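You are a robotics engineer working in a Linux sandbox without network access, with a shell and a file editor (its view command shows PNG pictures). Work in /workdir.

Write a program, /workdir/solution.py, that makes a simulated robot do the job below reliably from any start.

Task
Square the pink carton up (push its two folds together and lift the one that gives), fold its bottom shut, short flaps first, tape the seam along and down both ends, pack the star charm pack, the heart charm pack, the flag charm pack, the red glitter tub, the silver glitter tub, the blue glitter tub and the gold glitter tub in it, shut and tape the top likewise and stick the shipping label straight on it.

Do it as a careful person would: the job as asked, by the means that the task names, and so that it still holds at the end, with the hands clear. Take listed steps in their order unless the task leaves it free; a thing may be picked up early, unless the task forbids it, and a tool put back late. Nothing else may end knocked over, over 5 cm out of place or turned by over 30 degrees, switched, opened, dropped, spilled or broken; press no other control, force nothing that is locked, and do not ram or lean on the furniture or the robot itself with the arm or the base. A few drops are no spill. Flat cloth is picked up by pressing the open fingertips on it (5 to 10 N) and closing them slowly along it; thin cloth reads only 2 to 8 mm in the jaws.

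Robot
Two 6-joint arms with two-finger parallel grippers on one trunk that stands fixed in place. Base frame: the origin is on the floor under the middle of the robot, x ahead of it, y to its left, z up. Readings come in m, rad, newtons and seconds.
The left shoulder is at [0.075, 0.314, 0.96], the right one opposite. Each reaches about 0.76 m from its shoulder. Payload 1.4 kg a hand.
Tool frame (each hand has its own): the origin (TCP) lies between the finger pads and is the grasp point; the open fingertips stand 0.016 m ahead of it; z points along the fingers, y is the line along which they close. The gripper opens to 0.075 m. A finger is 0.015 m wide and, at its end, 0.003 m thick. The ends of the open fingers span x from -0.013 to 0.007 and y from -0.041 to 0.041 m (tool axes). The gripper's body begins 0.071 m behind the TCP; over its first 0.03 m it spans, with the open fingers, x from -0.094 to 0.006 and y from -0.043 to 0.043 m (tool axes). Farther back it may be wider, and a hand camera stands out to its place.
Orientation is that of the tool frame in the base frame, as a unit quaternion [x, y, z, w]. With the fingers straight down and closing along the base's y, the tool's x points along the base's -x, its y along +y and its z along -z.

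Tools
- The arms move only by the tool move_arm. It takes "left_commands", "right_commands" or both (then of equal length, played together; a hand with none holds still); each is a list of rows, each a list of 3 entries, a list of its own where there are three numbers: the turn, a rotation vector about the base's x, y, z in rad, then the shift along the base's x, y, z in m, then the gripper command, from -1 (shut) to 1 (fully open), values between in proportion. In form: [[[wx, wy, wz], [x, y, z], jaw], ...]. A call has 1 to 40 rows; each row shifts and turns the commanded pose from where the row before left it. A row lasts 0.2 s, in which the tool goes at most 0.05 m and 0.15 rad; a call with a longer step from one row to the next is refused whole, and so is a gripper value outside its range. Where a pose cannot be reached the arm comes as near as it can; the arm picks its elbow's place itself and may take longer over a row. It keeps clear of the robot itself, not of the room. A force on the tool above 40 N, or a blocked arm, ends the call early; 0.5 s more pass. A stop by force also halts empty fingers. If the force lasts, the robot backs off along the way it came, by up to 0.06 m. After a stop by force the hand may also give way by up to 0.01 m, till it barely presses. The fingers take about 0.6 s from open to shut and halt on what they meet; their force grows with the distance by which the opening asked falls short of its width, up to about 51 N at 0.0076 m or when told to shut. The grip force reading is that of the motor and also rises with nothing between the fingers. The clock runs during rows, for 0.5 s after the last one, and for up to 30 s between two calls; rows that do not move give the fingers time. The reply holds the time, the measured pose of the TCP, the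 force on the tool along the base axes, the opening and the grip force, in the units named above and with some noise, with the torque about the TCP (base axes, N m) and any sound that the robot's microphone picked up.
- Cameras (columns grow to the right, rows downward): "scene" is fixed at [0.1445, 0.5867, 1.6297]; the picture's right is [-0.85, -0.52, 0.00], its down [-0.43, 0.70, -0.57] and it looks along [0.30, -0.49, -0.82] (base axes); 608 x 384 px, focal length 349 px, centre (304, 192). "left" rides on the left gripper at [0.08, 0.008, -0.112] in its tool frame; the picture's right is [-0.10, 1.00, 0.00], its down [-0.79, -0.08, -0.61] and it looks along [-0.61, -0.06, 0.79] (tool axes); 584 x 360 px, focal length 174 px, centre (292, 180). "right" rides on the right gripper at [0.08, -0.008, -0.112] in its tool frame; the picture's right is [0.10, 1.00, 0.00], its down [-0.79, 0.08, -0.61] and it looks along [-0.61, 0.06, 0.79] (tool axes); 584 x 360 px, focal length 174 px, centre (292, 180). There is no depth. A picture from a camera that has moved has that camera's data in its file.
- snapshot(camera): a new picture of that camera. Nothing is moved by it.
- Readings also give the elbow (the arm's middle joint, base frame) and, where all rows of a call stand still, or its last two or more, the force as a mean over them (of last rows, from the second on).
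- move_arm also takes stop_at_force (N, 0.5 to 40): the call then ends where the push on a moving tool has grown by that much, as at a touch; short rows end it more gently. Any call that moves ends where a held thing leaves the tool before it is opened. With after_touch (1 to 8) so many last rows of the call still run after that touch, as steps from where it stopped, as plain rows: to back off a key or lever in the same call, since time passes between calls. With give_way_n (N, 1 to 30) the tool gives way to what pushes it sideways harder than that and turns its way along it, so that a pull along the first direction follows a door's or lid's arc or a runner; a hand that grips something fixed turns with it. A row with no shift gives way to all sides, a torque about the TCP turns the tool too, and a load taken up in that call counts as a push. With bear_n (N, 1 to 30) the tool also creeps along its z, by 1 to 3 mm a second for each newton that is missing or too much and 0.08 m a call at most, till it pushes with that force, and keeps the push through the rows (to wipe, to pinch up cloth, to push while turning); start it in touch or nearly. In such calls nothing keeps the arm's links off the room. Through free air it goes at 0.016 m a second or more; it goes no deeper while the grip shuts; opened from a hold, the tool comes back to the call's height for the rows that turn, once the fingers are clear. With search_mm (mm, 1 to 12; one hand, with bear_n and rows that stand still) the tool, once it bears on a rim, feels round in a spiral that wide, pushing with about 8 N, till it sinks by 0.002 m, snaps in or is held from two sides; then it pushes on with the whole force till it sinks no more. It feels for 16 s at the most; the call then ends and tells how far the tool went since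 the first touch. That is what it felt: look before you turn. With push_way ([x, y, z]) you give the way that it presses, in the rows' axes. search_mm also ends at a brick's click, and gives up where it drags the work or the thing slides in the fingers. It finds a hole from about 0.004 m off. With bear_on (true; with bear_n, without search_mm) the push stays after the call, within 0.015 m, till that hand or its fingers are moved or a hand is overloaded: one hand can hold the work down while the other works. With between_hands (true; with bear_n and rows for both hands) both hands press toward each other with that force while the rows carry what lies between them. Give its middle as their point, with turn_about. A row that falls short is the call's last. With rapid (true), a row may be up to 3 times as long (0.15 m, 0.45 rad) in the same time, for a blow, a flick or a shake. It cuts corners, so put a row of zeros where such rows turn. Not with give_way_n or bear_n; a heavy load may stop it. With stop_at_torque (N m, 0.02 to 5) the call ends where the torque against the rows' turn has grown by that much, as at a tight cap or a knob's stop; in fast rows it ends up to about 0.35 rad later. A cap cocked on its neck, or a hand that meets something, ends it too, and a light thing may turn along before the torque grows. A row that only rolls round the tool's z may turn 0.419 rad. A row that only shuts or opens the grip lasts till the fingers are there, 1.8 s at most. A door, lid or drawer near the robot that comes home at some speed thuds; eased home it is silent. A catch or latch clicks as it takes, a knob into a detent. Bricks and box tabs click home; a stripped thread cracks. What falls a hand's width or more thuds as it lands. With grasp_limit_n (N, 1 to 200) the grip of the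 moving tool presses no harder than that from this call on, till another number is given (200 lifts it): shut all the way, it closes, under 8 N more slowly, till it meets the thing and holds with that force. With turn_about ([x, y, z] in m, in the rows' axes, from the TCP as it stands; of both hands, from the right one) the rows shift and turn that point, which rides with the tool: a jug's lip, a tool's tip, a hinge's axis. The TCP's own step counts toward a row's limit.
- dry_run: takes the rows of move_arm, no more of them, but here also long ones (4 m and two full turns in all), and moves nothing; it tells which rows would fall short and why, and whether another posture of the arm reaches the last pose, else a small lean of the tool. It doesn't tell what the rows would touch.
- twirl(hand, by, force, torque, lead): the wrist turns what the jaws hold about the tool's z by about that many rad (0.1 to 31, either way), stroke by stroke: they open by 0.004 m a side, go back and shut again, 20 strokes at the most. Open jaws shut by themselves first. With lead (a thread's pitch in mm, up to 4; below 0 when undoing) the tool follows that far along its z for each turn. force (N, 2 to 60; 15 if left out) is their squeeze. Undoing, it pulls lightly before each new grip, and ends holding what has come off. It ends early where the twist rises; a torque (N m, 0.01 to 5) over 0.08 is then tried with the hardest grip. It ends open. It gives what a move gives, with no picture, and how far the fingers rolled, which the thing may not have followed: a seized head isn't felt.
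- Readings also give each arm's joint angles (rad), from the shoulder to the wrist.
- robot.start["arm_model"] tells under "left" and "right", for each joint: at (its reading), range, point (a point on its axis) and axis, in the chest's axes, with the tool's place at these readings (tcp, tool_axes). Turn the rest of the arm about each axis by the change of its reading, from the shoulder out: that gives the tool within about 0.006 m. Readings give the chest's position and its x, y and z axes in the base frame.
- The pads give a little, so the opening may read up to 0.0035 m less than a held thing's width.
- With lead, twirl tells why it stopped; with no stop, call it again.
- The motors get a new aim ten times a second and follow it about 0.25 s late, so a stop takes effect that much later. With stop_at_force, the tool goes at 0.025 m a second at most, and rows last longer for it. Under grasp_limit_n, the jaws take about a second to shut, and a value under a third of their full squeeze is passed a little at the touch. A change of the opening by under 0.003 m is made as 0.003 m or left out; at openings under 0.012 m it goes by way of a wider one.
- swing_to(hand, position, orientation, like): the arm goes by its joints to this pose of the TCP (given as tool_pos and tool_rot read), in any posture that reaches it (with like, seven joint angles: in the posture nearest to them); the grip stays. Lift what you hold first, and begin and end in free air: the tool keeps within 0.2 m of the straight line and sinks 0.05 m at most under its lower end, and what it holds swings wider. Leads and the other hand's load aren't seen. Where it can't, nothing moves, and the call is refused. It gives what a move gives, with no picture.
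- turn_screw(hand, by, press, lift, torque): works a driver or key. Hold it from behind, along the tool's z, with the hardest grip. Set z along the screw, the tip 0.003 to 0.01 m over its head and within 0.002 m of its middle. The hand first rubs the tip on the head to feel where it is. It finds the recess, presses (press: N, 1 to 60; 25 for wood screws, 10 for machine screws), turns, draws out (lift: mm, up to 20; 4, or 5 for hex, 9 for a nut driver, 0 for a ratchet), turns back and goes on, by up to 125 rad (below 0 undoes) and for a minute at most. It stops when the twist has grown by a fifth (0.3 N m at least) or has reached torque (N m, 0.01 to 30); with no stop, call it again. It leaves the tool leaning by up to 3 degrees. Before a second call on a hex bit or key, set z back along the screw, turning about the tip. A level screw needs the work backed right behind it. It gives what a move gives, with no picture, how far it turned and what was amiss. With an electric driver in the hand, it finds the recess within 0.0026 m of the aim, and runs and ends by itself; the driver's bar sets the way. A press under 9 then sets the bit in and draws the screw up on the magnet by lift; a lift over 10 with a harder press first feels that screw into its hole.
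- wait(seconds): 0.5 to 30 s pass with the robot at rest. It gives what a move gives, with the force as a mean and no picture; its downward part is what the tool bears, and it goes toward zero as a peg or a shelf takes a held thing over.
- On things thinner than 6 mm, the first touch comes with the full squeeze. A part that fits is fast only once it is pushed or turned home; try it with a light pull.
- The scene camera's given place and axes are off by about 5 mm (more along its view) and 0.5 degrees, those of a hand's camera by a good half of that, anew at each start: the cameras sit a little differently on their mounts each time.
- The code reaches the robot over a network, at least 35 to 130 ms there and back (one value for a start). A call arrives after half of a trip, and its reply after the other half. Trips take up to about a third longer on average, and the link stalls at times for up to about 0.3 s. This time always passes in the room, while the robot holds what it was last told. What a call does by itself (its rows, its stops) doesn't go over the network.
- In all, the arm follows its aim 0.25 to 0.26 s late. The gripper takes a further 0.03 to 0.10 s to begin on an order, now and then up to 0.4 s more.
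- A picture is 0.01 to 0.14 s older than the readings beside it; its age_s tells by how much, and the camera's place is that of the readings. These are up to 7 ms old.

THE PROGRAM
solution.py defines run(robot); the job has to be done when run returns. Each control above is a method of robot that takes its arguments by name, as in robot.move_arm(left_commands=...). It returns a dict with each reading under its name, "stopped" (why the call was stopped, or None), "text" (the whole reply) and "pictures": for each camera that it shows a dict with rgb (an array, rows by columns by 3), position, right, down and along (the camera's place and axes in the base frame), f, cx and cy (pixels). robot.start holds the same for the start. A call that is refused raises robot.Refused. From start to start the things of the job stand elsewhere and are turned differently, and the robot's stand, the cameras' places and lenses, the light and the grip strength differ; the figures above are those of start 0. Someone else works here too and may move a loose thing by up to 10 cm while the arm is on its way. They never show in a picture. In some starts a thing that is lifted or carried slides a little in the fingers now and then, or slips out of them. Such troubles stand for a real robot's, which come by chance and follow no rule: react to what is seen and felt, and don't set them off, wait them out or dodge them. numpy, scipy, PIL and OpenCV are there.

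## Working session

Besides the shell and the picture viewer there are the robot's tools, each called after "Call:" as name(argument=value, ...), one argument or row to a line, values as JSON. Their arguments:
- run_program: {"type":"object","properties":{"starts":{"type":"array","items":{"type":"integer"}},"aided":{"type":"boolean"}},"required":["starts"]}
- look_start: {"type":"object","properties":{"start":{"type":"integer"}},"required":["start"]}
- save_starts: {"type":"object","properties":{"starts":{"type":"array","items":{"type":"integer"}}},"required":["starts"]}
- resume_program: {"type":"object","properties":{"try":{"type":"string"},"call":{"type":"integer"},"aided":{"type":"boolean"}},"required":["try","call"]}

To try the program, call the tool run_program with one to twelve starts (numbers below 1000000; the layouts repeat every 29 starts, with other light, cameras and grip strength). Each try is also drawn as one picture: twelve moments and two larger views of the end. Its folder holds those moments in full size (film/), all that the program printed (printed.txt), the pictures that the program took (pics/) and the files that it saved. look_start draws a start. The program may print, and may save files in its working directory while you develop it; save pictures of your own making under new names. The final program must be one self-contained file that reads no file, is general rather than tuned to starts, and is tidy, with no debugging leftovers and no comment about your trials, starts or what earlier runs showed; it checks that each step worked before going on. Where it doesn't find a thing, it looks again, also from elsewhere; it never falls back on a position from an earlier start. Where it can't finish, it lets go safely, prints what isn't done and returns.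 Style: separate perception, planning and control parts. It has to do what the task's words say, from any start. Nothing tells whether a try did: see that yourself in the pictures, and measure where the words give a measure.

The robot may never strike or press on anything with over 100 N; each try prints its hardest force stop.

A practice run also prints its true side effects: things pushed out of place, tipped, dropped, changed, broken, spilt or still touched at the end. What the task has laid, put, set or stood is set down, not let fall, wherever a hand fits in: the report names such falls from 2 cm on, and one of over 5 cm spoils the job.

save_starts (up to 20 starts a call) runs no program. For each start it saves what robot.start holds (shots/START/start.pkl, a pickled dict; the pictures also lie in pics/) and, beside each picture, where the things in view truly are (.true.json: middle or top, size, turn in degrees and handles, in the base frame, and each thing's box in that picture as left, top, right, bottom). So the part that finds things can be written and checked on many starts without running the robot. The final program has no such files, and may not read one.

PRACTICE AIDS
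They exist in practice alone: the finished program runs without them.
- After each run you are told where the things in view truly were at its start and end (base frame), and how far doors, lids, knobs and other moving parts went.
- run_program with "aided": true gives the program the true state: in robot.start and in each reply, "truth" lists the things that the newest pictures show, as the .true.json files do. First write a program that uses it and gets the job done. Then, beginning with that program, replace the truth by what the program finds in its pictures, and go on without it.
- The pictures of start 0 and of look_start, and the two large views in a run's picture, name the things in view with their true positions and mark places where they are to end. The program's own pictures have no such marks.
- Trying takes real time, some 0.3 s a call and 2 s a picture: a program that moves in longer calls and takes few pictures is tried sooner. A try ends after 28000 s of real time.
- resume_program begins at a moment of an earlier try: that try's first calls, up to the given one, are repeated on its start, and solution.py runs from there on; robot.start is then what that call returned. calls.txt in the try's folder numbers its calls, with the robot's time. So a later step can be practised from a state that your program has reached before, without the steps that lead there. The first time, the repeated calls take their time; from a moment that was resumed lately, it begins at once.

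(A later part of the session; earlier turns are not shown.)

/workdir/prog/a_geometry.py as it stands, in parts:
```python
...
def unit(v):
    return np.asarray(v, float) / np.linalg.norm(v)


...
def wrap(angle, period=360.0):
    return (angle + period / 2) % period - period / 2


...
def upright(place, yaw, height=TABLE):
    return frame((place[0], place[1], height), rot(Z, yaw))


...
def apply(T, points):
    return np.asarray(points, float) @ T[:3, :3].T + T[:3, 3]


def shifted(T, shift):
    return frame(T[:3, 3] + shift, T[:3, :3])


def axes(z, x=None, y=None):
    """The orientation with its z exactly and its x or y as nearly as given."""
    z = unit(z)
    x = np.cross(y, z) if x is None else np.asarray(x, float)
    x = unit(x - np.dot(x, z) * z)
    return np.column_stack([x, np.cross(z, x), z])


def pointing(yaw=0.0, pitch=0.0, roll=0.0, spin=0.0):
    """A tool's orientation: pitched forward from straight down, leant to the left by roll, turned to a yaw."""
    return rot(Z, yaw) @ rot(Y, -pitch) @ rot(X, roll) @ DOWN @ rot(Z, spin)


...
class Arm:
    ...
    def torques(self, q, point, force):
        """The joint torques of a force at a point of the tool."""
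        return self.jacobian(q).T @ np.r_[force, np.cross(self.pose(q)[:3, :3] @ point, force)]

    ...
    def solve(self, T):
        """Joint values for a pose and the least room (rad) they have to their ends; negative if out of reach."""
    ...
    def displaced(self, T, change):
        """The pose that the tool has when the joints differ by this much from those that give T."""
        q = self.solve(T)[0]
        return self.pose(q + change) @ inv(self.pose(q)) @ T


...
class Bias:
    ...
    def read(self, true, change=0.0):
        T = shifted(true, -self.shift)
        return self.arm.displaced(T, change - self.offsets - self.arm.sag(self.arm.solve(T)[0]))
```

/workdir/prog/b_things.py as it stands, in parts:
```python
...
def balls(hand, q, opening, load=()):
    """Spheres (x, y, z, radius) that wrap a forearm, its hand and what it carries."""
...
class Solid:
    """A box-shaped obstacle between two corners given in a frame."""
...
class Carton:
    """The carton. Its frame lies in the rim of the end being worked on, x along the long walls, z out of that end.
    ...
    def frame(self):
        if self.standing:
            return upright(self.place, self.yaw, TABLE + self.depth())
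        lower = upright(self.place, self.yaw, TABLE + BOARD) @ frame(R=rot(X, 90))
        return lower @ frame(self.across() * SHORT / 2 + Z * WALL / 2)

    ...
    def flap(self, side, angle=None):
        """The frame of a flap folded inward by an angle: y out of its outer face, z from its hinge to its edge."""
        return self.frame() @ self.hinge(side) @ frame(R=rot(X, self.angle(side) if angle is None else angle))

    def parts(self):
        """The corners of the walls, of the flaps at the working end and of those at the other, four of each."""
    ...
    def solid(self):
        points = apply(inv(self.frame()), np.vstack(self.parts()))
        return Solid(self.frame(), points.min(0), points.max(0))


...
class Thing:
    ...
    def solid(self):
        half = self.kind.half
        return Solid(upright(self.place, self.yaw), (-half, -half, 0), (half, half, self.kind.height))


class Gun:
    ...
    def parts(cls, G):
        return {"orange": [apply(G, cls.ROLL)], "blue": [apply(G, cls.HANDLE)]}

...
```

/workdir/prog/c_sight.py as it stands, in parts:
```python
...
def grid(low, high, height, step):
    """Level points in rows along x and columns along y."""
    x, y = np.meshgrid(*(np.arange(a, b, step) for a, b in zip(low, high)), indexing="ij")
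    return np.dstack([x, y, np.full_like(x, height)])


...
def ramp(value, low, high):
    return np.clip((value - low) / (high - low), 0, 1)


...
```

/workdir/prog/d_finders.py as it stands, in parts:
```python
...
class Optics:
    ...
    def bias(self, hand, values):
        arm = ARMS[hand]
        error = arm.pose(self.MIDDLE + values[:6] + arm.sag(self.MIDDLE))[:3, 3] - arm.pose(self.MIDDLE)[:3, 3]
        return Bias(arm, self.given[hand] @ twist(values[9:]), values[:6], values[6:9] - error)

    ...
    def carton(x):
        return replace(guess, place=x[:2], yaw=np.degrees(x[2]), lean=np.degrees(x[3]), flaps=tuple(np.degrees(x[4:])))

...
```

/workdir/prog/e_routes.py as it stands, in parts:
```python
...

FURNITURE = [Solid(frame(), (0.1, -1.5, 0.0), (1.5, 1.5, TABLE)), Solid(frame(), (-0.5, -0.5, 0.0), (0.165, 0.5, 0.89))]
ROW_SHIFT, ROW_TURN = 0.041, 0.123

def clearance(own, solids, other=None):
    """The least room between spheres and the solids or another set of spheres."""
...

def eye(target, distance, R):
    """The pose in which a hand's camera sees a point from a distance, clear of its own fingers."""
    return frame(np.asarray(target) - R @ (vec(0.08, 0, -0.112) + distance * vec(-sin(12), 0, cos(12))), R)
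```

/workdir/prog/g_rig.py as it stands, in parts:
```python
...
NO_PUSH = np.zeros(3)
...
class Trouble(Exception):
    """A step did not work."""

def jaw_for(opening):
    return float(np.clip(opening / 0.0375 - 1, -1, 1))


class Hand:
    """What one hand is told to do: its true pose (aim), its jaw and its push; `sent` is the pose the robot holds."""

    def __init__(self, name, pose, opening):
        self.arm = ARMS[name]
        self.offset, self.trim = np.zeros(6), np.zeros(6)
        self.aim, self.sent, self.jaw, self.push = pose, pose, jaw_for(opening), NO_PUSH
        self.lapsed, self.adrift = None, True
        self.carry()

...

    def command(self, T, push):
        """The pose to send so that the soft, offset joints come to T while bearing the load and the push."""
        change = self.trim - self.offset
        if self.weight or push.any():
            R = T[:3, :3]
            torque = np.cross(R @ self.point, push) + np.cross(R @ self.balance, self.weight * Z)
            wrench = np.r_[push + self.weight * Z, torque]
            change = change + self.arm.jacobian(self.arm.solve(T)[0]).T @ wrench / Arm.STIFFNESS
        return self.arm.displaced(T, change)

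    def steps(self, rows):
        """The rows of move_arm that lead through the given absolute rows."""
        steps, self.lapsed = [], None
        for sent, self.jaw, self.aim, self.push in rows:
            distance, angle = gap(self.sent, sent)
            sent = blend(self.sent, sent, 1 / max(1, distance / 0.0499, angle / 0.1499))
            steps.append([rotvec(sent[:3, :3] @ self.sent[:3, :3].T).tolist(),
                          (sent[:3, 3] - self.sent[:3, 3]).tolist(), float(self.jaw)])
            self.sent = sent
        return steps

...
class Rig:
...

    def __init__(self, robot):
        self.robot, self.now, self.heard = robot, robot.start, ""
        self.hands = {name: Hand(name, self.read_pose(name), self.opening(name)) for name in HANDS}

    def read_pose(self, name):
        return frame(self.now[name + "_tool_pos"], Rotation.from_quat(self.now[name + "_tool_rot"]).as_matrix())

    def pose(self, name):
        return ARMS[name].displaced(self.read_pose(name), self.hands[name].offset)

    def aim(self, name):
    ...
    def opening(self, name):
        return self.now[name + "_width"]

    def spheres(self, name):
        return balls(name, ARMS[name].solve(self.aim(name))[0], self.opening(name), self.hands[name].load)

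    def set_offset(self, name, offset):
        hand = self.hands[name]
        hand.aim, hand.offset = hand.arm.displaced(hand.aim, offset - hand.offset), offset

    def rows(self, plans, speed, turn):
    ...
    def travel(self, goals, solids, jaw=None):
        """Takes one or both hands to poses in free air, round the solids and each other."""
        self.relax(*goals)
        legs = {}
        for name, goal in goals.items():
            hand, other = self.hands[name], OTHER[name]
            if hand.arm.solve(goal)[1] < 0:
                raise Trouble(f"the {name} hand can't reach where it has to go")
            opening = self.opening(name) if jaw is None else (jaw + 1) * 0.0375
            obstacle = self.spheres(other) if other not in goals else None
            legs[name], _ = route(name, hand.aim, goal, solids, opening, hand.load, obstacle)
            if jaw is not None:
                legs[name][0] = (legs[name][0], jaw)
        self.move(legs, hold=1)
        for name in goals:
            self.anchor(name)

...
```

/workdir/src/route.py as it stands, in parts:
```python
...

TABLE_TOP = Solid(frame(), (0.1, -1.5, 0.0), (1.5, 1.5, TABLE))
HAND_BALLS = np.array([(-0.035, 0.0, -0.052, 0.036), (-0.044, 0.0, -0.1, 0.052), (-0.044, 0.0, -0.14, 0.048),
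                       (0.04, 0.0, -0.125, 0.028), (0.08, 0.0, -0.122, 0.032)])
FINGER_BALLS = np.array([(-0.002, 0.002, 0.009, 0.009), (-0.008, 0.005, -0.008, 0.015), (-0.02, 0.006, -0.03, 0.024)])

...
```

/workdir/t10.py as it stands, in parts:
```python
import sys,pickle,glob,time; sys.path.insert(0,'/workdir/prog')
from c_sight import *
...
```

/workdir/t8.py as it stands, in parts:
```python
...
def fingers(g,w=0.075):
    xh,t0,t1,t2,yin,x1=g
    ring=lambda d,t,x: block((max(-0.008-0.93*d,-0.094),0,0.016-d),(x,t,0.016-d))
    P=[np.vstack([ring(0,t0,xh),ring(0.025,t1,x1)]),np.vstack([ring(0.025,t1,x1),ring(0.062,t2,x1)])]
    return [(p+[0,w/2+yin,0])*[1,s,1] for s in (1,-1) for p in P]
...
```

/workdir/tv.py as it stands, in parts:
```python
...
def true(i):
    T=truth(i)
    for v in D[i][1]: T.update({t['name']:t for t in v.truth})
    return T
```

```bash
cd /workdir; python3 - <<'E'
s=open('prog/g_rig.py').read()
s=s.replace('''    def __init__(self, name, pose, opening):
        self.arm = ARMS[name]
        self.offset, self.trim = np.zeros(6), np.zeros(6)
        self.aim, self.sent, self.jaw, self.push = pose, pose, jaw_for(opening), NO_PUSH
''','''    def __init__(self, bias, read, opening):
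        self.arm, self.bias, self.trim = bias.arm, bias, np.zeros(6)
        self.aim, self.sent, self.jaw, self.push = bias.true(read), read, jaw_for(opening), NO_PUSH
''')
a=s.index('    def command(self'); b=s.index('    def steps(self')
s=s[:a]+'''    def effort(self, T, push):
        """The joint torques that bear the load and exert the push."""
        if not self.weight and not push.any():
            return np.zeros(6)
        q = self.arm.solve(T)[0]
        return self.arm.torques(q, self.point, push) + self.arm.torques(q, self.balance, self.weight * Z)

    def command(self, T, push):
        """The pose to send so that the soft, offset joints come to T under that effort."""
        return self.bias.read(T, self.trim + self.effort(T, push) * (1 / Arm.STIFFNESS + Arm.FLEX))

'''+s[b:]
s=s.replace('''    def __init__(self, robot):
        self.robot, self.now, self.heard = robot, robot.start, ""
        self.hands = {name: Hand(name, self.read_pose(name), self.opening(name)) for name in HANDS}

    def read_pose(self, name):
        return frame(self.now[name + "_tool_pos"], Rotation.from_quat(self.now[name + "_tool_rot"]).as_matrix())

    def pose(self, name):
        return ARMS[name].displaced(self.read_pose(name), self.hands[name].offset)
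''','''    def __init__(self, robot, biases):
        self.robot, self.now, self.heard = robot, robot.start, ""
        self.hands = {name: Hand(biases[name], read_pose(self.now, name), self.opening(name)) for name in HANDS}

    def pose(self, name):
        hand = self.hands[name]
        return hand.bias.true(read_pose(self.now, name), -Arm.FLEX * hand.effort(hand.aim, hand.push))
''')
s=s.replace('''def jaw_for(''','''def expect(condition, complaint):
    if not condition:
        raise Trouble(complaint)


def read_pose(reply, hand):
    return frame(reply[hand + "_tool_pos"], Rotation.from_quat(reply[hand + "_tool_rot"]).as_matrix())


def jaw_for(''')
s=s.replace('''    def set_offset(self, name, offset):
        hand = self.hands[name]
        hand.aim, hand.offset = hand.arm.displaced(hand.aim, offset - hand.offset), offset
''','''    def set_biases(self, biases):
        for name, hand in self.hands.items():
            hand.aim, hand.bias = biases[name].true(hand.bias.read(hand.aim)), biases[name]
''').replace('self.read_pose(name)','read_pose(self.now, name)')
s=s.replace('''            if hand.arm.solve(goal)[1] < 0:
                raise Trouble(f"the {name} hand can't reach where it has to go")
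''','''            expect(hand.arm.solve(goal)[1] > 0, f"the {name} hand can't reach where it has to go")
''')
open('prog/g_rig.py','w').write(s)
s=open('prog/e_routes.py').read()
s=s.replace('''FURNITURE = [Solid(frame(), (0.1, -1.5, 0.0), (1.5, 1.5, TABLE)), Solid(frame(), (-0.5, -0.5, 0.0), (0.165, 0.5, 0.89))]
''','''TABLE_TOP = Solid(frame(), (0.1, -1.5, 0.0), (1.5, 1.5, TABLE))
STAND = [Solid(frame(), (-0.5, -0.5, 0.0), (0.165, 0.5, 0.89)), Solid(frame(), (-0.3, -0.37, 0.0), (0.13, 0.37, 1.04))]
FURNITURE = [TABLE_TOP, *STAND]
''')
a=s.index('def eye(')
s=s[:a].rstrip()+'\n'
open('prog/e_routes.py','w').write(s)
E
cat > prog/f_poses.py <<'E'
from e_routes import *

# ---------------------------------------------------------------------------------------------------------------------
# Planning: where the hands look from, and where things are put
# ---------------------------------------------------------------------------------------------------------------------

REST = {hand: frame((0.3, 0.42 * SIDE[hand], 0.98), pointing(0, 20)) for hand in HANDS}
# Joint values that show the flat carton under widely different turns of each wrist joint.
CALIBRATION = {"left": [(0.72, -0.03, 2.58, -0.67, 1.26, -1.58), (0.38, -0.25, 2.28, 0.17, 0.86, -0.66),
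                        (0.14, 0.72, 1.28, 1.02, 0.6, 0.34), (1.02, 0.94, 1.03, 0.26, 1.57, 1.59),
                        (0.5, 0.13, 2.58, -0.6, 1.26, 1.69), (1.03, 0.69, 0.9, 1.17, 2.18, 0.06),
                        (1.14, 1.27, 0.67, 0.06, 2.15, -0.92)],
               "right": [(-0.32, 0.02, 2.58, -0.75, 1.69, -1.56), (-0.66, 0.07, 2.07, 0.48, 1.0, -0.82),
                         (-0.91, 0.63, 1.66, 0.93, 0.44, -0.46), (-0.12, 0.66, 1.41, 1.22, 1.03, 0.39),
                         (1.06, 0.61, 1.61, 0.93, 2.56, -0.74), (0.86, 0.36, 1.88, 0.77, 2.56, 1.1),
                         (0.6, 0.0, 2.57, -0.64, 1.84, 1.56)]}
OVER_GOODS = [frame((x, 0.12, z), pointing(0, pitch)) for x, z, pitch in ((0.32, 0.92, 0), (0.46, 0.92, 12), (0.56, 0.93, 26))]
OVER_GUN = [frame((x, -0.56, 0.95), pointing(-20, pitch)) for x, pitch in ((0.36, 8), (0.5, 24))]
UNSURVEYED = FURNITURE + [Solid(frame(), (0.2, -1, 0), (1, 1, 0.83)), Solid(frame(), (0.6, -0.6, 0), (1, 0.1, 1.05))]
HOVER = 0.07 * Z


@dataclass
class Scene:
    """What is known of the table. `goods` holds what is still to be packed; `gun` is None while it is in the hand."""

    carton: Carton
    goods: dict
    gun: np.ndarray
    label: Thing
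    front: float
    clutter: list

    def solids(self, *without):
        """All obstacles but the named ones."""
        named = {"table": [TABLE_TOP], "carton": [self.carton.solid()], "gun": [] if self.gun is None else Gun.solids(self.gun)}
        named.update((kind, [thing.solid()]) for kind, thing in self.goods.items())
        return STAND + self.clutter + [solid for name in named if name not in without for solid in named[name]]

    def bench(self):
        """The place, within reach of both hands, at which the carton is worked on."""
        return vec(np.clip(self.front + 0.16, 0.42, 0.51), -0.15)

    def working_room(self):
        return Solid(upright(self.bench(), 0), (-0.3, -0.19, 0), (0.17, 0.19, 0.2))


def room(hand, *poses):
    return min(ARMS[hand].solve(T)[1] for T in poses)


def spheres_at(hand, T, opening, load=()):
    return balls(hand, ARMS[hand].solve(T)[0], opening, load)


def merit(hand, poses, solids, opening, enough=0.012):
    """How comfortable poses are: 1 when they are well within reach and clear of the solids, under 0 when they are not."""
    reach = room(hand, *poses) / 0.25 - 0.2
    if reach < 0:
        return reach - 10
    free = min(clearance(spheres_at(hand, T, opening), solids) for T in poses) / enough + 0.4
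    return min(reach, 1) * min(free, 1) if free > 0 else free


def eye(target, distance, R):
    """The pose in which a hand's camera sees a point from a distance, clear of its own fingers."""
    return frame(np.asarray(target) - R @ (vec(0.08, 0, -0.112) + distance * vec(-sin(12), 0, cos(12))), R)


def vantage(hand, carton, solids):
    """A pose from which a hand sees the whole carton from its own side."""
    target = np.vstack(carton.parts()).mean(0)
    options = [eye(target, distance, pointing(-SIDE[hand] * yaw, pitch))
               for distance in (0.38, 0.42, 0.34) for pitch in (35, 45, 25) for yaw in (60, 50, 70, 40)]
    return max(options, key=lambda T: merit(hand, [T], solids, 0.075, 0.06))


def grasp_on(thing, yaw, pitch):
    return upright(thing.place, yaw, TABLE + 0.0225) @ frame(R=pointing(0, pitch))


def opening_for(thing):
    return min(2 * thing.kind.half + 0.024, 0.075)


def comfort(hand, thing, T, scene):
    return merit(hand, [T, shifted(T, HOVER)], scene.solids("table", thing.kind), opening_for(thing))


def best_grasp(hand, thing, scene, pitches=(12, 0, 24, -15, 36)):
    """The most comfortable way to take a thing from above by two opposite sides, and its merit."""
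    yaws = sorted(wrap(thing.yaw + np.arange(0, 360, thing.kind.symmetry or 15)), key=lambda yaw: abs(yaw + 25 * SIDE[hand]))
    options = [grasp_on(thing, yaw, pitch) for pitch in pitches for yaw in yaws]
    merits = [comfort(hand, thing, T, scene) for T in options]
    return options[np.argmax(merits)], max(merits)


def best_release(hand, thing, grasp, places, scene, fits=lambda thing: 1.0):
    """Where among the places a thing held in a grasp is best set down: the thing as it then stands, and the pose."""
    held, best = inv(upright(thing.place, thing.yaw)) @ grasp, (0.0, None, None)
    for place, turn in itertools.product(places, (0, 20, -20, 40, -40, 60, -60)):
        there, T = Thing(thing.kind, place, thing.yaw + turn), upright(place, thing.yaw + turn) @ held
        value = comfort(hand, there, T, scene)
        if value > best[0] and value * fits(there) > best[0]:
            best = value * fits(there), there, T
        if best[0] > 0.95:
            break
    return best[1:]


def footprint(thing):
    return np.array([[*thing.place, TABLE + 0.02, thing.kind.half * (1.3 if thing.kind.symmetry else 1)]])


def free_places(thing, scene, wanted, keep_out):
    """Places on the table with room round them, from the nearest to the one wanted on."""
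    places = grid((scene.front + 0.06, -0.1), (scene.front + 0.37, 0.42), TABLE + 0.02, 0.015).reshape(-1, 3)
    free = np.min([solid.distance(places) for solid in scene.solids("table", thing.kind)], 0)
    allowed = np.min([solid.distance(places) for solid in keep_out], 0) > 0.035
    cost = np.linalg.norm(places[:, :2] - wanted, axis=1) + 10 * (0.06 - free).clip(0)
    return [places[k, :2] for k in np.argsort(cost) if allowed[k] and free[k] > 0.045]


def gun_grip(way):
    """The tool in the gun's frame: for carrying with a given pitch, or for taping with the camera over the roll."""
    return frame((-0.055, Gun.HANDLE_Y, -0.006), pointing(180, -28) if way == "taping" else pointing(0, way))


def gun_merit(G, way, scene):
    T = G @ gun_grip(way)
    return merit("right", [T, shifted(T, HOVER)], scene.solids("table", "gun"), 0.06)


def gun_berth(scene, way, taping, keep_out):
    """A place to which the gun can be carried in a grip, out of the way, and if asked for, be taken up for taping."""
    solids, best = scene.solids("table", "gun") + keep_out, (0.3, None)
    dispenser = Solid(upright((scene.front + 0.27, scene.gun[1, 3] - 0.15), 0), (0, -1, 0), (1, 0, 0.1))
    for x, y, yaw in itertools.product(np.arange(0.03, 0.2, 0.02), np.arange(-0.8, -0.42, 0.02), range(-10, 60, 5)):
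        G = upright((scene.front + x, y), yaw, Gun.HEIGHT) @ inv(frame(gun_grip(0)[:3, 3] * [1, 1, 0]))
        if room("right", G @ gun_grip("taping" if taping else way)) > 0.2:
            value = min(clearance(Gun.spheres(G), solids + [dispenser]) / 0.03, 1 - 0.3 * gap(G, scene.gun)[0])
            if value > best[0]:
                value *= min(gun_merit(G, grip, scene) for grip in (way, "taping")[:1 + taping])
                best = (value, G) if value > best[0] else best
    return best[1]


# ---------------------------------------------------------------------------------------------------------------------
# Planning: the hands on the carton
# ---------------------------------------------------------------------------------------------------------------------


def fingertip(p, R, at=(0.0, 0.0)):
    """The pose that brings a point of the fingertips' end to p."""
    return frame(p, R) @ frame(-TIP - vec(*at, 0))


def touching(p, normal, R):
    """The pose in which the shut fingertips touch a surface at p."""
    return fingertip(p - min((TIP_CORNERS - TIP) @ R.T @ normal) * normal, R)


class Folds:
    """Poses at the two folds of the lying carton, by y and z across it; the right fingers cradle theirs as it rises."""

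    LEFT, RIGHT, CRADLE, ARM = LONG / 2 + 0.002, -LONG / 2 - SHORT - 0.002, 0.05, SHORT + 0.002

    def __init__(self, carton):
        self.frame = upright(carton.place, carton.yaw + 90)
        self.across = self.frame[:3, 1]
        self.hinge = vec(-LONG / 2, 0.003)

    def left(self, y, z):
        return self.frame @ fingertip((-0.02, y, z), pointing(15, 20, -38), (0.007, -0.003))

    def right(self, y, z, roll=35.0, risen=0.0):
        return self.frame @ fingertip((-0.02, y, z), pointing(12 - 12 * risen, 25 - 10 * risen, roll), (-0.008, -self.CRADLE / 2))

    def feel(self, T):
        """Takes the place of the hinge from the pose in which the right finger touches its fold."""
        fold = apply(inv(self.frame) @ T, TIP + [-0.008, -self.CRADLE / 2, 0])[1:]
        self.hinge = fold + self.ARM * vec(cos(2), -sin(2))

    def lifting(self, angle, out=0.0):
        """The right hand's pose and push when its wall stands at an angle to the table."""
        fold = self.hinge + self.ARM * vec(-cos(angle), sin(angle))
        risen, roll = ramp(angle, 25, 75), np.interp(angle, [20, 60, 90, 145], [35, 45, 45, 20])
        depth = risen * self.CRADLE / 2 / np.tan(np.radians(max(angle, 90) / 2)) - out
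        p = fold + depth * vec(sin(roll), -cos(roll)) - ramp(angle, 60, 90) * self.CRADLE / 2 * vec(cos(roll), sin(roll))
        way = unit(vec(0, *(self.hinge + [LONG, 0] - fold)) if angle <= 100 else vec(0, 0.3, -1))
        return self.right(*p, roll, risen), self.frame[:3, :3] @ way * np.interp(angle, [12, 30, 60, 100, 110], [20, 10, 4, 4, 6])


FLAP_GRIP = frame((-0.055, 0, 0), axes(X, y=-Z))


def upper_flap_grip(carton):
    """Poses in which the right hand takes the near flap of the lying carton's upper wall and bends it up."""
    edge = apply(carton.flap("left"), (0, 0, FLAP))
    R = rot(Z, carton.yaw + 90) @ rot(Y, 50) @ FLAP_GRIP[:3, :3]
    around = frame(edge + 0.018 * R[:, 2] - 0.02 * R[:, 1], R)
    return shifted(around, -0.06 * R[:, 2]), around, frame(edge + 0.02 * R[:, 2] + rot(Z, carton.yaw + 90) @ vec(0.012, 0, 0.05), R)


def standing_grip(carton, tilt, back, rise):
    """The hand on that same flap, now the standing carton's right one."""
    hinge = upright(carton.place, carton.yaw) @ frame((0, -SHORT / 2 - BOARD / 2 + back, carton.depth() + 0.003 + rise))
    return hinge @ frame(R=rot(Z, -90) @ rot(Y, 90 + tilt)) @ FLAP_GRIP


def hinge_axes(carton, side):
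    """A wall's outward normal, and the direction along it that leads away from the robot."""
    F = carton.flap(side, 0)
    return F[:3, 1], F[:3, 0] * np.sign(F[0, 0])


def on_flap(carton, side, angle, R, reach, along, out=0.0):
    """The shut fingertips on a flap's outer face, so far from its hinge and so far along it."""
    F = carton.flap(side, angle)
    return touching(apply(F, (0, BOARD / 2 + out, reach)) + along * hinge_axes(carton, side)[1], F[:3, 1], R)


def ramping(carton, side, angle, out=0.0):
    """The sloping flank of the right hand's shut fingers on the edge of a short flap: it bears down on it steeply."""
    normal, along = hinge_axes(carton, side)
    R = axes(-Z + 0.36 * (along + normal), x=normal - 0.25 * along * (side == "near"))
    F, flank = carton.flap(side, angle), R @ vec(-sin(43), 0, -cos(43))
    up = flank / np.linalg.norm(flank - (flank @ along) * along) if flank @ F[:3, 1] < 0 else F[:3, 2]
    lift = BOARD / 2 + out + max(0, -0.015 * R[:, 0] @ F[:3, 1])
    return fingertip(apply(F, (0, lift, FLAP - 0.001)) - 0.011 * up, R, (-0.008, 0))


def overbending(carton, hand, angle, out=0.0):
    """A hand's shut fingertips on the short flap at its own side."""
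    side, lean, forward, offset = ("near", 0.65, 0.53, 0.025) if hand == "left" else ("far", 0.47, 0.21, 0.01)
    normal, along = hinge_axes(carton, side)
    R = axes(-Z - lean * normal + forward * along, x=normal - 0.3 * along * (hand == "left"))
    return on_flap(carton, side, angle, R, 0.062, offset, out)


def between_flaps(carton, height, across=-0.028, lean=22):
    """The right hand's fingertips in the gap between the short flaps, opening toward them."""
    return carton.frame() @ fingertip((0, across, height), axes(vec(0, sin(lean), -cos(lean)), x=-Y))


def flap_grip(carton, side, angle, back=0.0):
    """A hand that grips a long flap by its near end."""
    F, along = carton.flap(side, angle), carton.frame()[:3, 0]
    z = unit(along - F[:3, 2])
    return frame(apply(F, 0.05 * Z) - 0.085 * along - back * z, axes(z, x=-along))


def pressing(carton, side, angle, along, out=0.0):
    """The pose in which a hand's shut fingertips press the long flap at its side down, and the push that takes."""
    R = pointing(carton.yaw - 45, 36) if side == "left" else pointing(carton.yaw + 20, 15, 35)
    return on_flap(carton, side, angle, R, 0.058 + 0.006 * (90 - angle) / 50, along, out)
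E
python3 - <<'E'
import sys,pickle,time; sys.path.insert(0,'/workdir/prog')
from g_rig import *
np.set_printoptions(precision=2,suppress=True,linewidth=200)
print([round(room('left',T),2) for T in OVER_GOODS],[round(room('right',T),2) for T in OVER_GUN])
for x in (0.42,0.465,0.51):
  for fl in (False,True):
    c=Carton(vec(x,-0.15),-90 if not fl else -80,0,True,fl); r=lambda h,Ts: '%5.2f'%room(h,*Ts)
    print(x,fl,'stand',r('right',[standing_grip(c,t,b,z) for t,b,z in((17,.03,.055),(15,0,.008),(0,0,.007),(0,0,.057))]),
     'ramp',[r('right',[ramping(c,s,a) for a in (0,30,60)]+[shifted(ramping(c,s,0),0.03*Z)]) for s in('near','far')],
     'over',[r(h,[overbending(c,h,a) for a in ((0,) if fl else ())+(30,60,90,140)]+[shifted(overbending(c,h,0 if fl else 30,0.015),0.025*Z)]) for h in HANDS],
     'spread',r('right',[between_flaps(c,0.085,0,15),between_flaps(c,0.035),between_flaps(c,-0.046)]))
    for phi in (-33,-20):
      c=replace(c,yaw=phi)
      print('     ',phi,'spread',r('right',[between_flaps(c,-0.046),between_flaps(c,0.09,-0.045,20)]),'grip',[r(h,[flap_grip(c,h,a) for a in (-20*(h=='right'),30,72)]+[flap_grip(c,h,-20*(h=='right'),0.075),flap_grip(c,h,37,0.075)]) for h in HANDS],
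       'press',[r(h,[pressing(c,h,a,t) for a in (35,90) for t in(-0.03,0.02)]) for h in HANDS])
E
```

```text
[np.float64(0.4), np.float64(0.42), np.float64(0.48)] [np.float64(0.31), np.float64(0.46)]
0.42 False stand -0.00 ramp [' 0.23', ' 0.34'] over [' 0.79', ' 0.29'] spread  0.21
      -33 spread  0.29 grip [' 0.23', '-0.76'] press ['-0.20', ' 0.71']
      -20 spread  0.20 grip ['-0.28', '-0.47'] press [' 0.25', ' 0.51']
0.42 True stand  0.29 ramp [' 0.40', ' 0.65'] over [' 1.16', ' 0.22'] spread  0.53
      -33 spread  0.59 grip [' 0.23', '-0.60'] press [' 0.43', ' 0.81']
      -20 spread  0.50 grip ['-0.22', '-0.29'] press [' 0.69', ' 0.80']
0.465 False stand -0.04 ramp [' 0.28', ' 0.32'] over [' 0.67', ' 0.23'] spread  0.10
      -33 spread  0.23 grip [' 0.29', '-0.54'] press ['-0.46', ' 0.67']
      -20 spread  0.12 grip ['-0.22', '-0.50'] press ['-0.28', ' 0.44']
0.465 True stand  0.26 ramp [' 0.45', ' 0.61'] over [' 1.01', ' 0.23'] spread  0.46
      -33 spread  0.53 grip [' 0.29', '-0.88'] press ['-0.22', ' 0.95']
      -20 spread  0.44 grip ['-0.16', '-0.33'] press [' 0.24', ' 0.72']
0.51 False stand -0.13 ramp [' 0.32', ' 0.25'] over [' 0.25', ' 0.12'] spread -0.18
      -33 spread  0.10 grip [' 0.35', '-0.36'] press ['-0.75', ' 0.60']
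      -20 spread -0.06 grip ['-0.18', '-0.57'] press ['-0.54', ' 0.31']
0.51 True stand  0.19 ramp [' 0.50', ' 0.58'] over [' 0.76', ' 0.21'] spread  0.32
      -33 spread  0.44 grip [' 0.35', '-0.34'] press ['-0.51', ' 0.87']
      -20 spread  0.33 grip ['-0.12', '-0.39'] press ['-0.31', ' 0.61']
```

```bash
cd /workdir; cat > t28.py <<'E'
import sys,pickle,time; sys.path.insert(0,'/workdir/prog')
from g_rig import *
np.set_printoptions(precision=2,suppress=True,linewidth=200)
def lim(h,T):
    a=ARMS[h]; q,r=a.solve(T); m=np.r_[q-a.LOW,a.HIGH-q]; k=m.argmin()
    return '%5.2f%s'%(r,('q%d%s'%(k%6+1,'-+'[k//6]) if m[k]<r+1e-6 else 'far'))
if __name__=='__main__':
 for x in (0.42,0.5):
  for y in (-0.18,-0.12):
   for phi in (-100,-90,-80):
    c=Carton(vec(x,y),phi); L=lambda h,Ts:' '.join(lim(h,T) for T in Ts)
    print(x,y,phi,'stand',L('right',[standing_grip(c,t,b,z) for t,b,z in((17,.03,.055),(15,0,.008),(0,0,.007),(0,0,.057))]),
     '| over',L('left',[overbending(c,'left',a) for a in (30,140)]),L('right',[overbending(c,'right',a) for a in (30,140)]),
     '| spread',L('right',[between_flaps(c,0.085,0,25),between_flaps(c,0.035),between_flaps(c,-0.046)]))
E
python3 t28.py
```

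```text
0.42 -0.18 -100 stand -0.04q6+ -0.10q6+ -0.00q6+ -0.00q6+ | over  0.75far  0.99far  0.50q4+  0.75q6- | spread  0.44q4+  0.58q4+  0.90q4+
0.42 -0.18 -90 stand  0.20q6+  0.17q6+  0.20q4+  0.00q4+ | over  0.86far  1.07far  0.39q4+  0.55q6- | spread  0.48q4+  0.62q4+  0.94q4+
0.42 -0.18 -80 stand  0.36q4+  0.44q6+  0.20q4+  0.00q4+ | over  0.88q4+  1.10far  0.28q4+  0.35q6- | spread  0.50q4+  0.65q4+  0.97q4+
0.42 -0.12 -100 stand -0.24q6+ -0.30q6+ -0.18q6+ -0.18q6+ | over  0.88q4+  1.23q4+  0.57q4+  0.94q6- | spread  0.37q4+  0.52q4+  0.83q4+
0.42 -0.12 -90 stand  0.01q6+ -0.04q6+  0.04q6+ -0.01q4+ | over  0.94q4+  1.28q4+  0.48q4+  0.73q6- | spread  0.43q4+  0.58q4+  0.89q4+
0.42 -0.12 -80 stand  0.25q6+  0.22q6+  0.19q4+ -0.01q4+ | over  0.97q4+  1.30q4+  0.36q4+  0.53q6- | spread  0.47q4+  0.61q4+  0.93q4+
0.5 -0.18 -100 stand  0.04q6+  0.01q6+  0.07q6+ -0.08q4+ | over -0.17far  0.43far  0.42q4+  0.74q6- | spread  0.33q4+  0.51q4+  0.82q4+
0.5 -0.18 -90 stand  0.27q6+  0.25q6+  0.13q4+ -0.09q4+ | over  0.25far  0.60far  0.28q4+  0.54q6- | spread  0.38q4+  0.55q4+  0.86q4+
0.5 -0.18 -80 stand  0.34q4+  0.49q6+  0.12q4+ -0.10q4+ | over  0.43far  0.68far  0.11q4+  0.34q6- | spread  0.40q4+  0.57q4+  0.88q4+
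0.5 -0.12 -100 stand -0.12q6+ -0.16q6+ -0.08q6+ -0.13q4+ | over  0.48far  0.81far  0.48q4+  0.86q4+ | spread  0.22q4+  0.43q4+  0.74q4+
0.5 -0.12 -90 stand  0.11q6+  0.08q6+  0.10q4+ -0.13q4+ | over  0.69far  0.94far  0.35q4+  0.69q6- | spread  0.29q4+  0.49q4+  0.80q4+
0.5 -0.12 -80 stand  0.33q4+  0.32q6+  0.09q4+ -0.14q4+ | over  0.81far  1.01far  0.18q4+  0.49q6- | spread  0.33q4+  0.53q4+  0.83q4+
```

```bash
cd /workdir; cat > t29.py <<'E'
from t28 import *
cases=[Carton(vec(x,y),p,0,True,f) for x in (0.41,0.5) for y in (-0.15,) for p in (-38,-28) for f in (False,True)]
def PL(c,a,t,yr,p): return on_flap(c,'left',a,pointing(c.yaw+yr,p),0.058+0.006*(90-a)/50,t)
def PR(c,a,t,yr,p,r): return on_flap(c,'right',a,pointing(c.yaw+yr,p,r),0.06,t)
for t in (-0.07,-0.04):
  for yr in (-15,-30):
    print('left',t,yr,[(p,min((lim('left',PL(c,a,t,yr,p)) for c in cases for a in (35,90)),key=lambda s:float(s[:5]))) for p in (32,40,48,56)])
res=[]
for t in (-0.02,0.01,0.04):
 for yr in (0,15,30,45):
  for p in (5,15,25,35):
   for r in (25,35,45):
    rm=min(room('right',PR(c,a,t,yr,p,r)) for c in cases for a in (-25,20,90))
    if rm<0.25: continue
    cl=min(clearance(spheres_at('right',PR(c,90,t,yr,p,r),0),[TABLE_TOP],spheres_at('left',PL(c,90,-0.06,-20,42),0)[[0,1,2,3,4,7,10,11,12,13,14,15,16]]) for c in cases[::3])
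    c=cases[0]; F=c.flap('right',-25); z=PR(c,0,t,yr,p,r)[:3,:3]
    res.append((round(rm,2),round(cl,3),t,yr,p,r,(z.T@F[:3,1]).round(2)))
for r in sorted(res,key=lambda r:-min(r[0],0.5)-r[1]*10+2*max(r[-1][2],-0.35))[:14]: print(r)
for al in (35,45,55):
  for t in (0.085,0.06):
    def G(c,a,back):
        F,e=c.flap('left',a),c.frame()[:3,0]; z=-F[:3,2]*cos(al)+e*sin(al); return frame(apply(F,0.05*Z)-t*e-back*z,axes(z,x=-e))
    print('grip',al,t,[(p,min((lim('left',G(replace(c,yaw=p),a,b)) for c in cases for a,b in ((0,0),(0,.075),(72,0),(39,.075))),key=lambda s:float(s[:5]))) for p in (-45,-38,-33,-28)])
E
python3 t29.py | sed 's/np.float64//g'
```

```text
left -0.07 -15 [(32, ' 0.27far'), (40, ' 0.74far'), (48, ' 1.03far'), (56, ' 0.90q3+')]
left -0.07 -30 [(32, ' 0.03far'), (40, ' 0.63far'), (48, ' 0.92far'), (56, ' 0.91q3+')]
left -0.04 -15 [(32, '-0.24far'), (40, ' 0.43far'), (48, ' 0.82far'), (56, ' 1.04q3+')]
left -0.04 -30 [(32, '-0.30far'), (40, ' 0.24far'), (48, ' 0.69far'), (56, ' 0.97far')]
((0.53), (0.096), 0.04, 15, 15, 45, array([ 0.34, -0.86, -0.37]))
((0.65), (0.09), 0.04, 15, 25, 45, array([ 0.39, -0.82, -0.42]))
((0.6), (0.09), 0.04, 30, 35, 45, array([ 0.61, -0.62, -0.49]))
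((0.51), (0.085), 0.04, 15, 35, 45, array([ 0.43, -0.77, -0.47]))
((0.4), (0.094), 0.04, 30, 25, 45, array([ 0.59, -0.69, -0.42]))
((0.66), (0.083), 0.04, 30, 35, 35, array([ 0.61, -0.69, -0.38]))
((0.43), (0.087), 0.04, 45, 35, 35, array([ 0.77, -0.51, -0.39]))
((0.64), (0.077), 0.04, 0, 5, 45, array([ 0.04, -0.94, -0.34]))
((0.28), (0.099), 0.04, 15, 5, 45, array([ 0.27, -0.9 , -0.34]))
((0.61), (0.075), 0.04, 0, 15, 45, array([ 0.11, -0.93, -0.35]))
((0.49), (0.076), 0.04, 0, 25, 45, array([ 0.18, -0.91, -0.37]))
((0.5), (0.087), 0.04, 30, 25, 35, array([ 0.59, -0.75, -0.29]))
((0.52), (0.077), 0.04, 15, 35, 35, array([ 0.43, -0.84, -0.33]))
((0.61), (0.07), 0.01, 15, 15, 45, array([ 0.34, -0.86, -0.37]))
grip 35 0.085 [(-45, ' 0.29q5+'), (-38, ' 0.23q5+'), (-33, ' 0.13q4+'), (-28, '-0.27q4+')]
grip 35 0.06 [(-45, ' 0.26far'), (-38, ' 0.24q5+'), (-33, '-0.11far'), (-28, '-0.37far')]
grip 45 0.085 [(-45, ' 0.40q5+'), (-38, ' 0.28q5+'), (-33, ' 0.22q5+'), (-28, ' 0.19q5+')]
grip 45 0.06 [(-45, ' 0.42q5+'), (-38, ' 0.30q5+'), (-33, ' 0.24q5+'), (-28, ' 0.19q5+')]
grip 55 0.085 [(-45, ' 0.55q5+'), (-38, ' 0.40q5+'), (-33, ' 0.31q5+'), (-28, ' 0.23q5+')]
grip 55 0.06 [(-45, ' 0.57q5+'), (-38, ' 0.43q5+'), (-33, ' 0.34q5+'), (-28, ' 0.25q5+')]
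```

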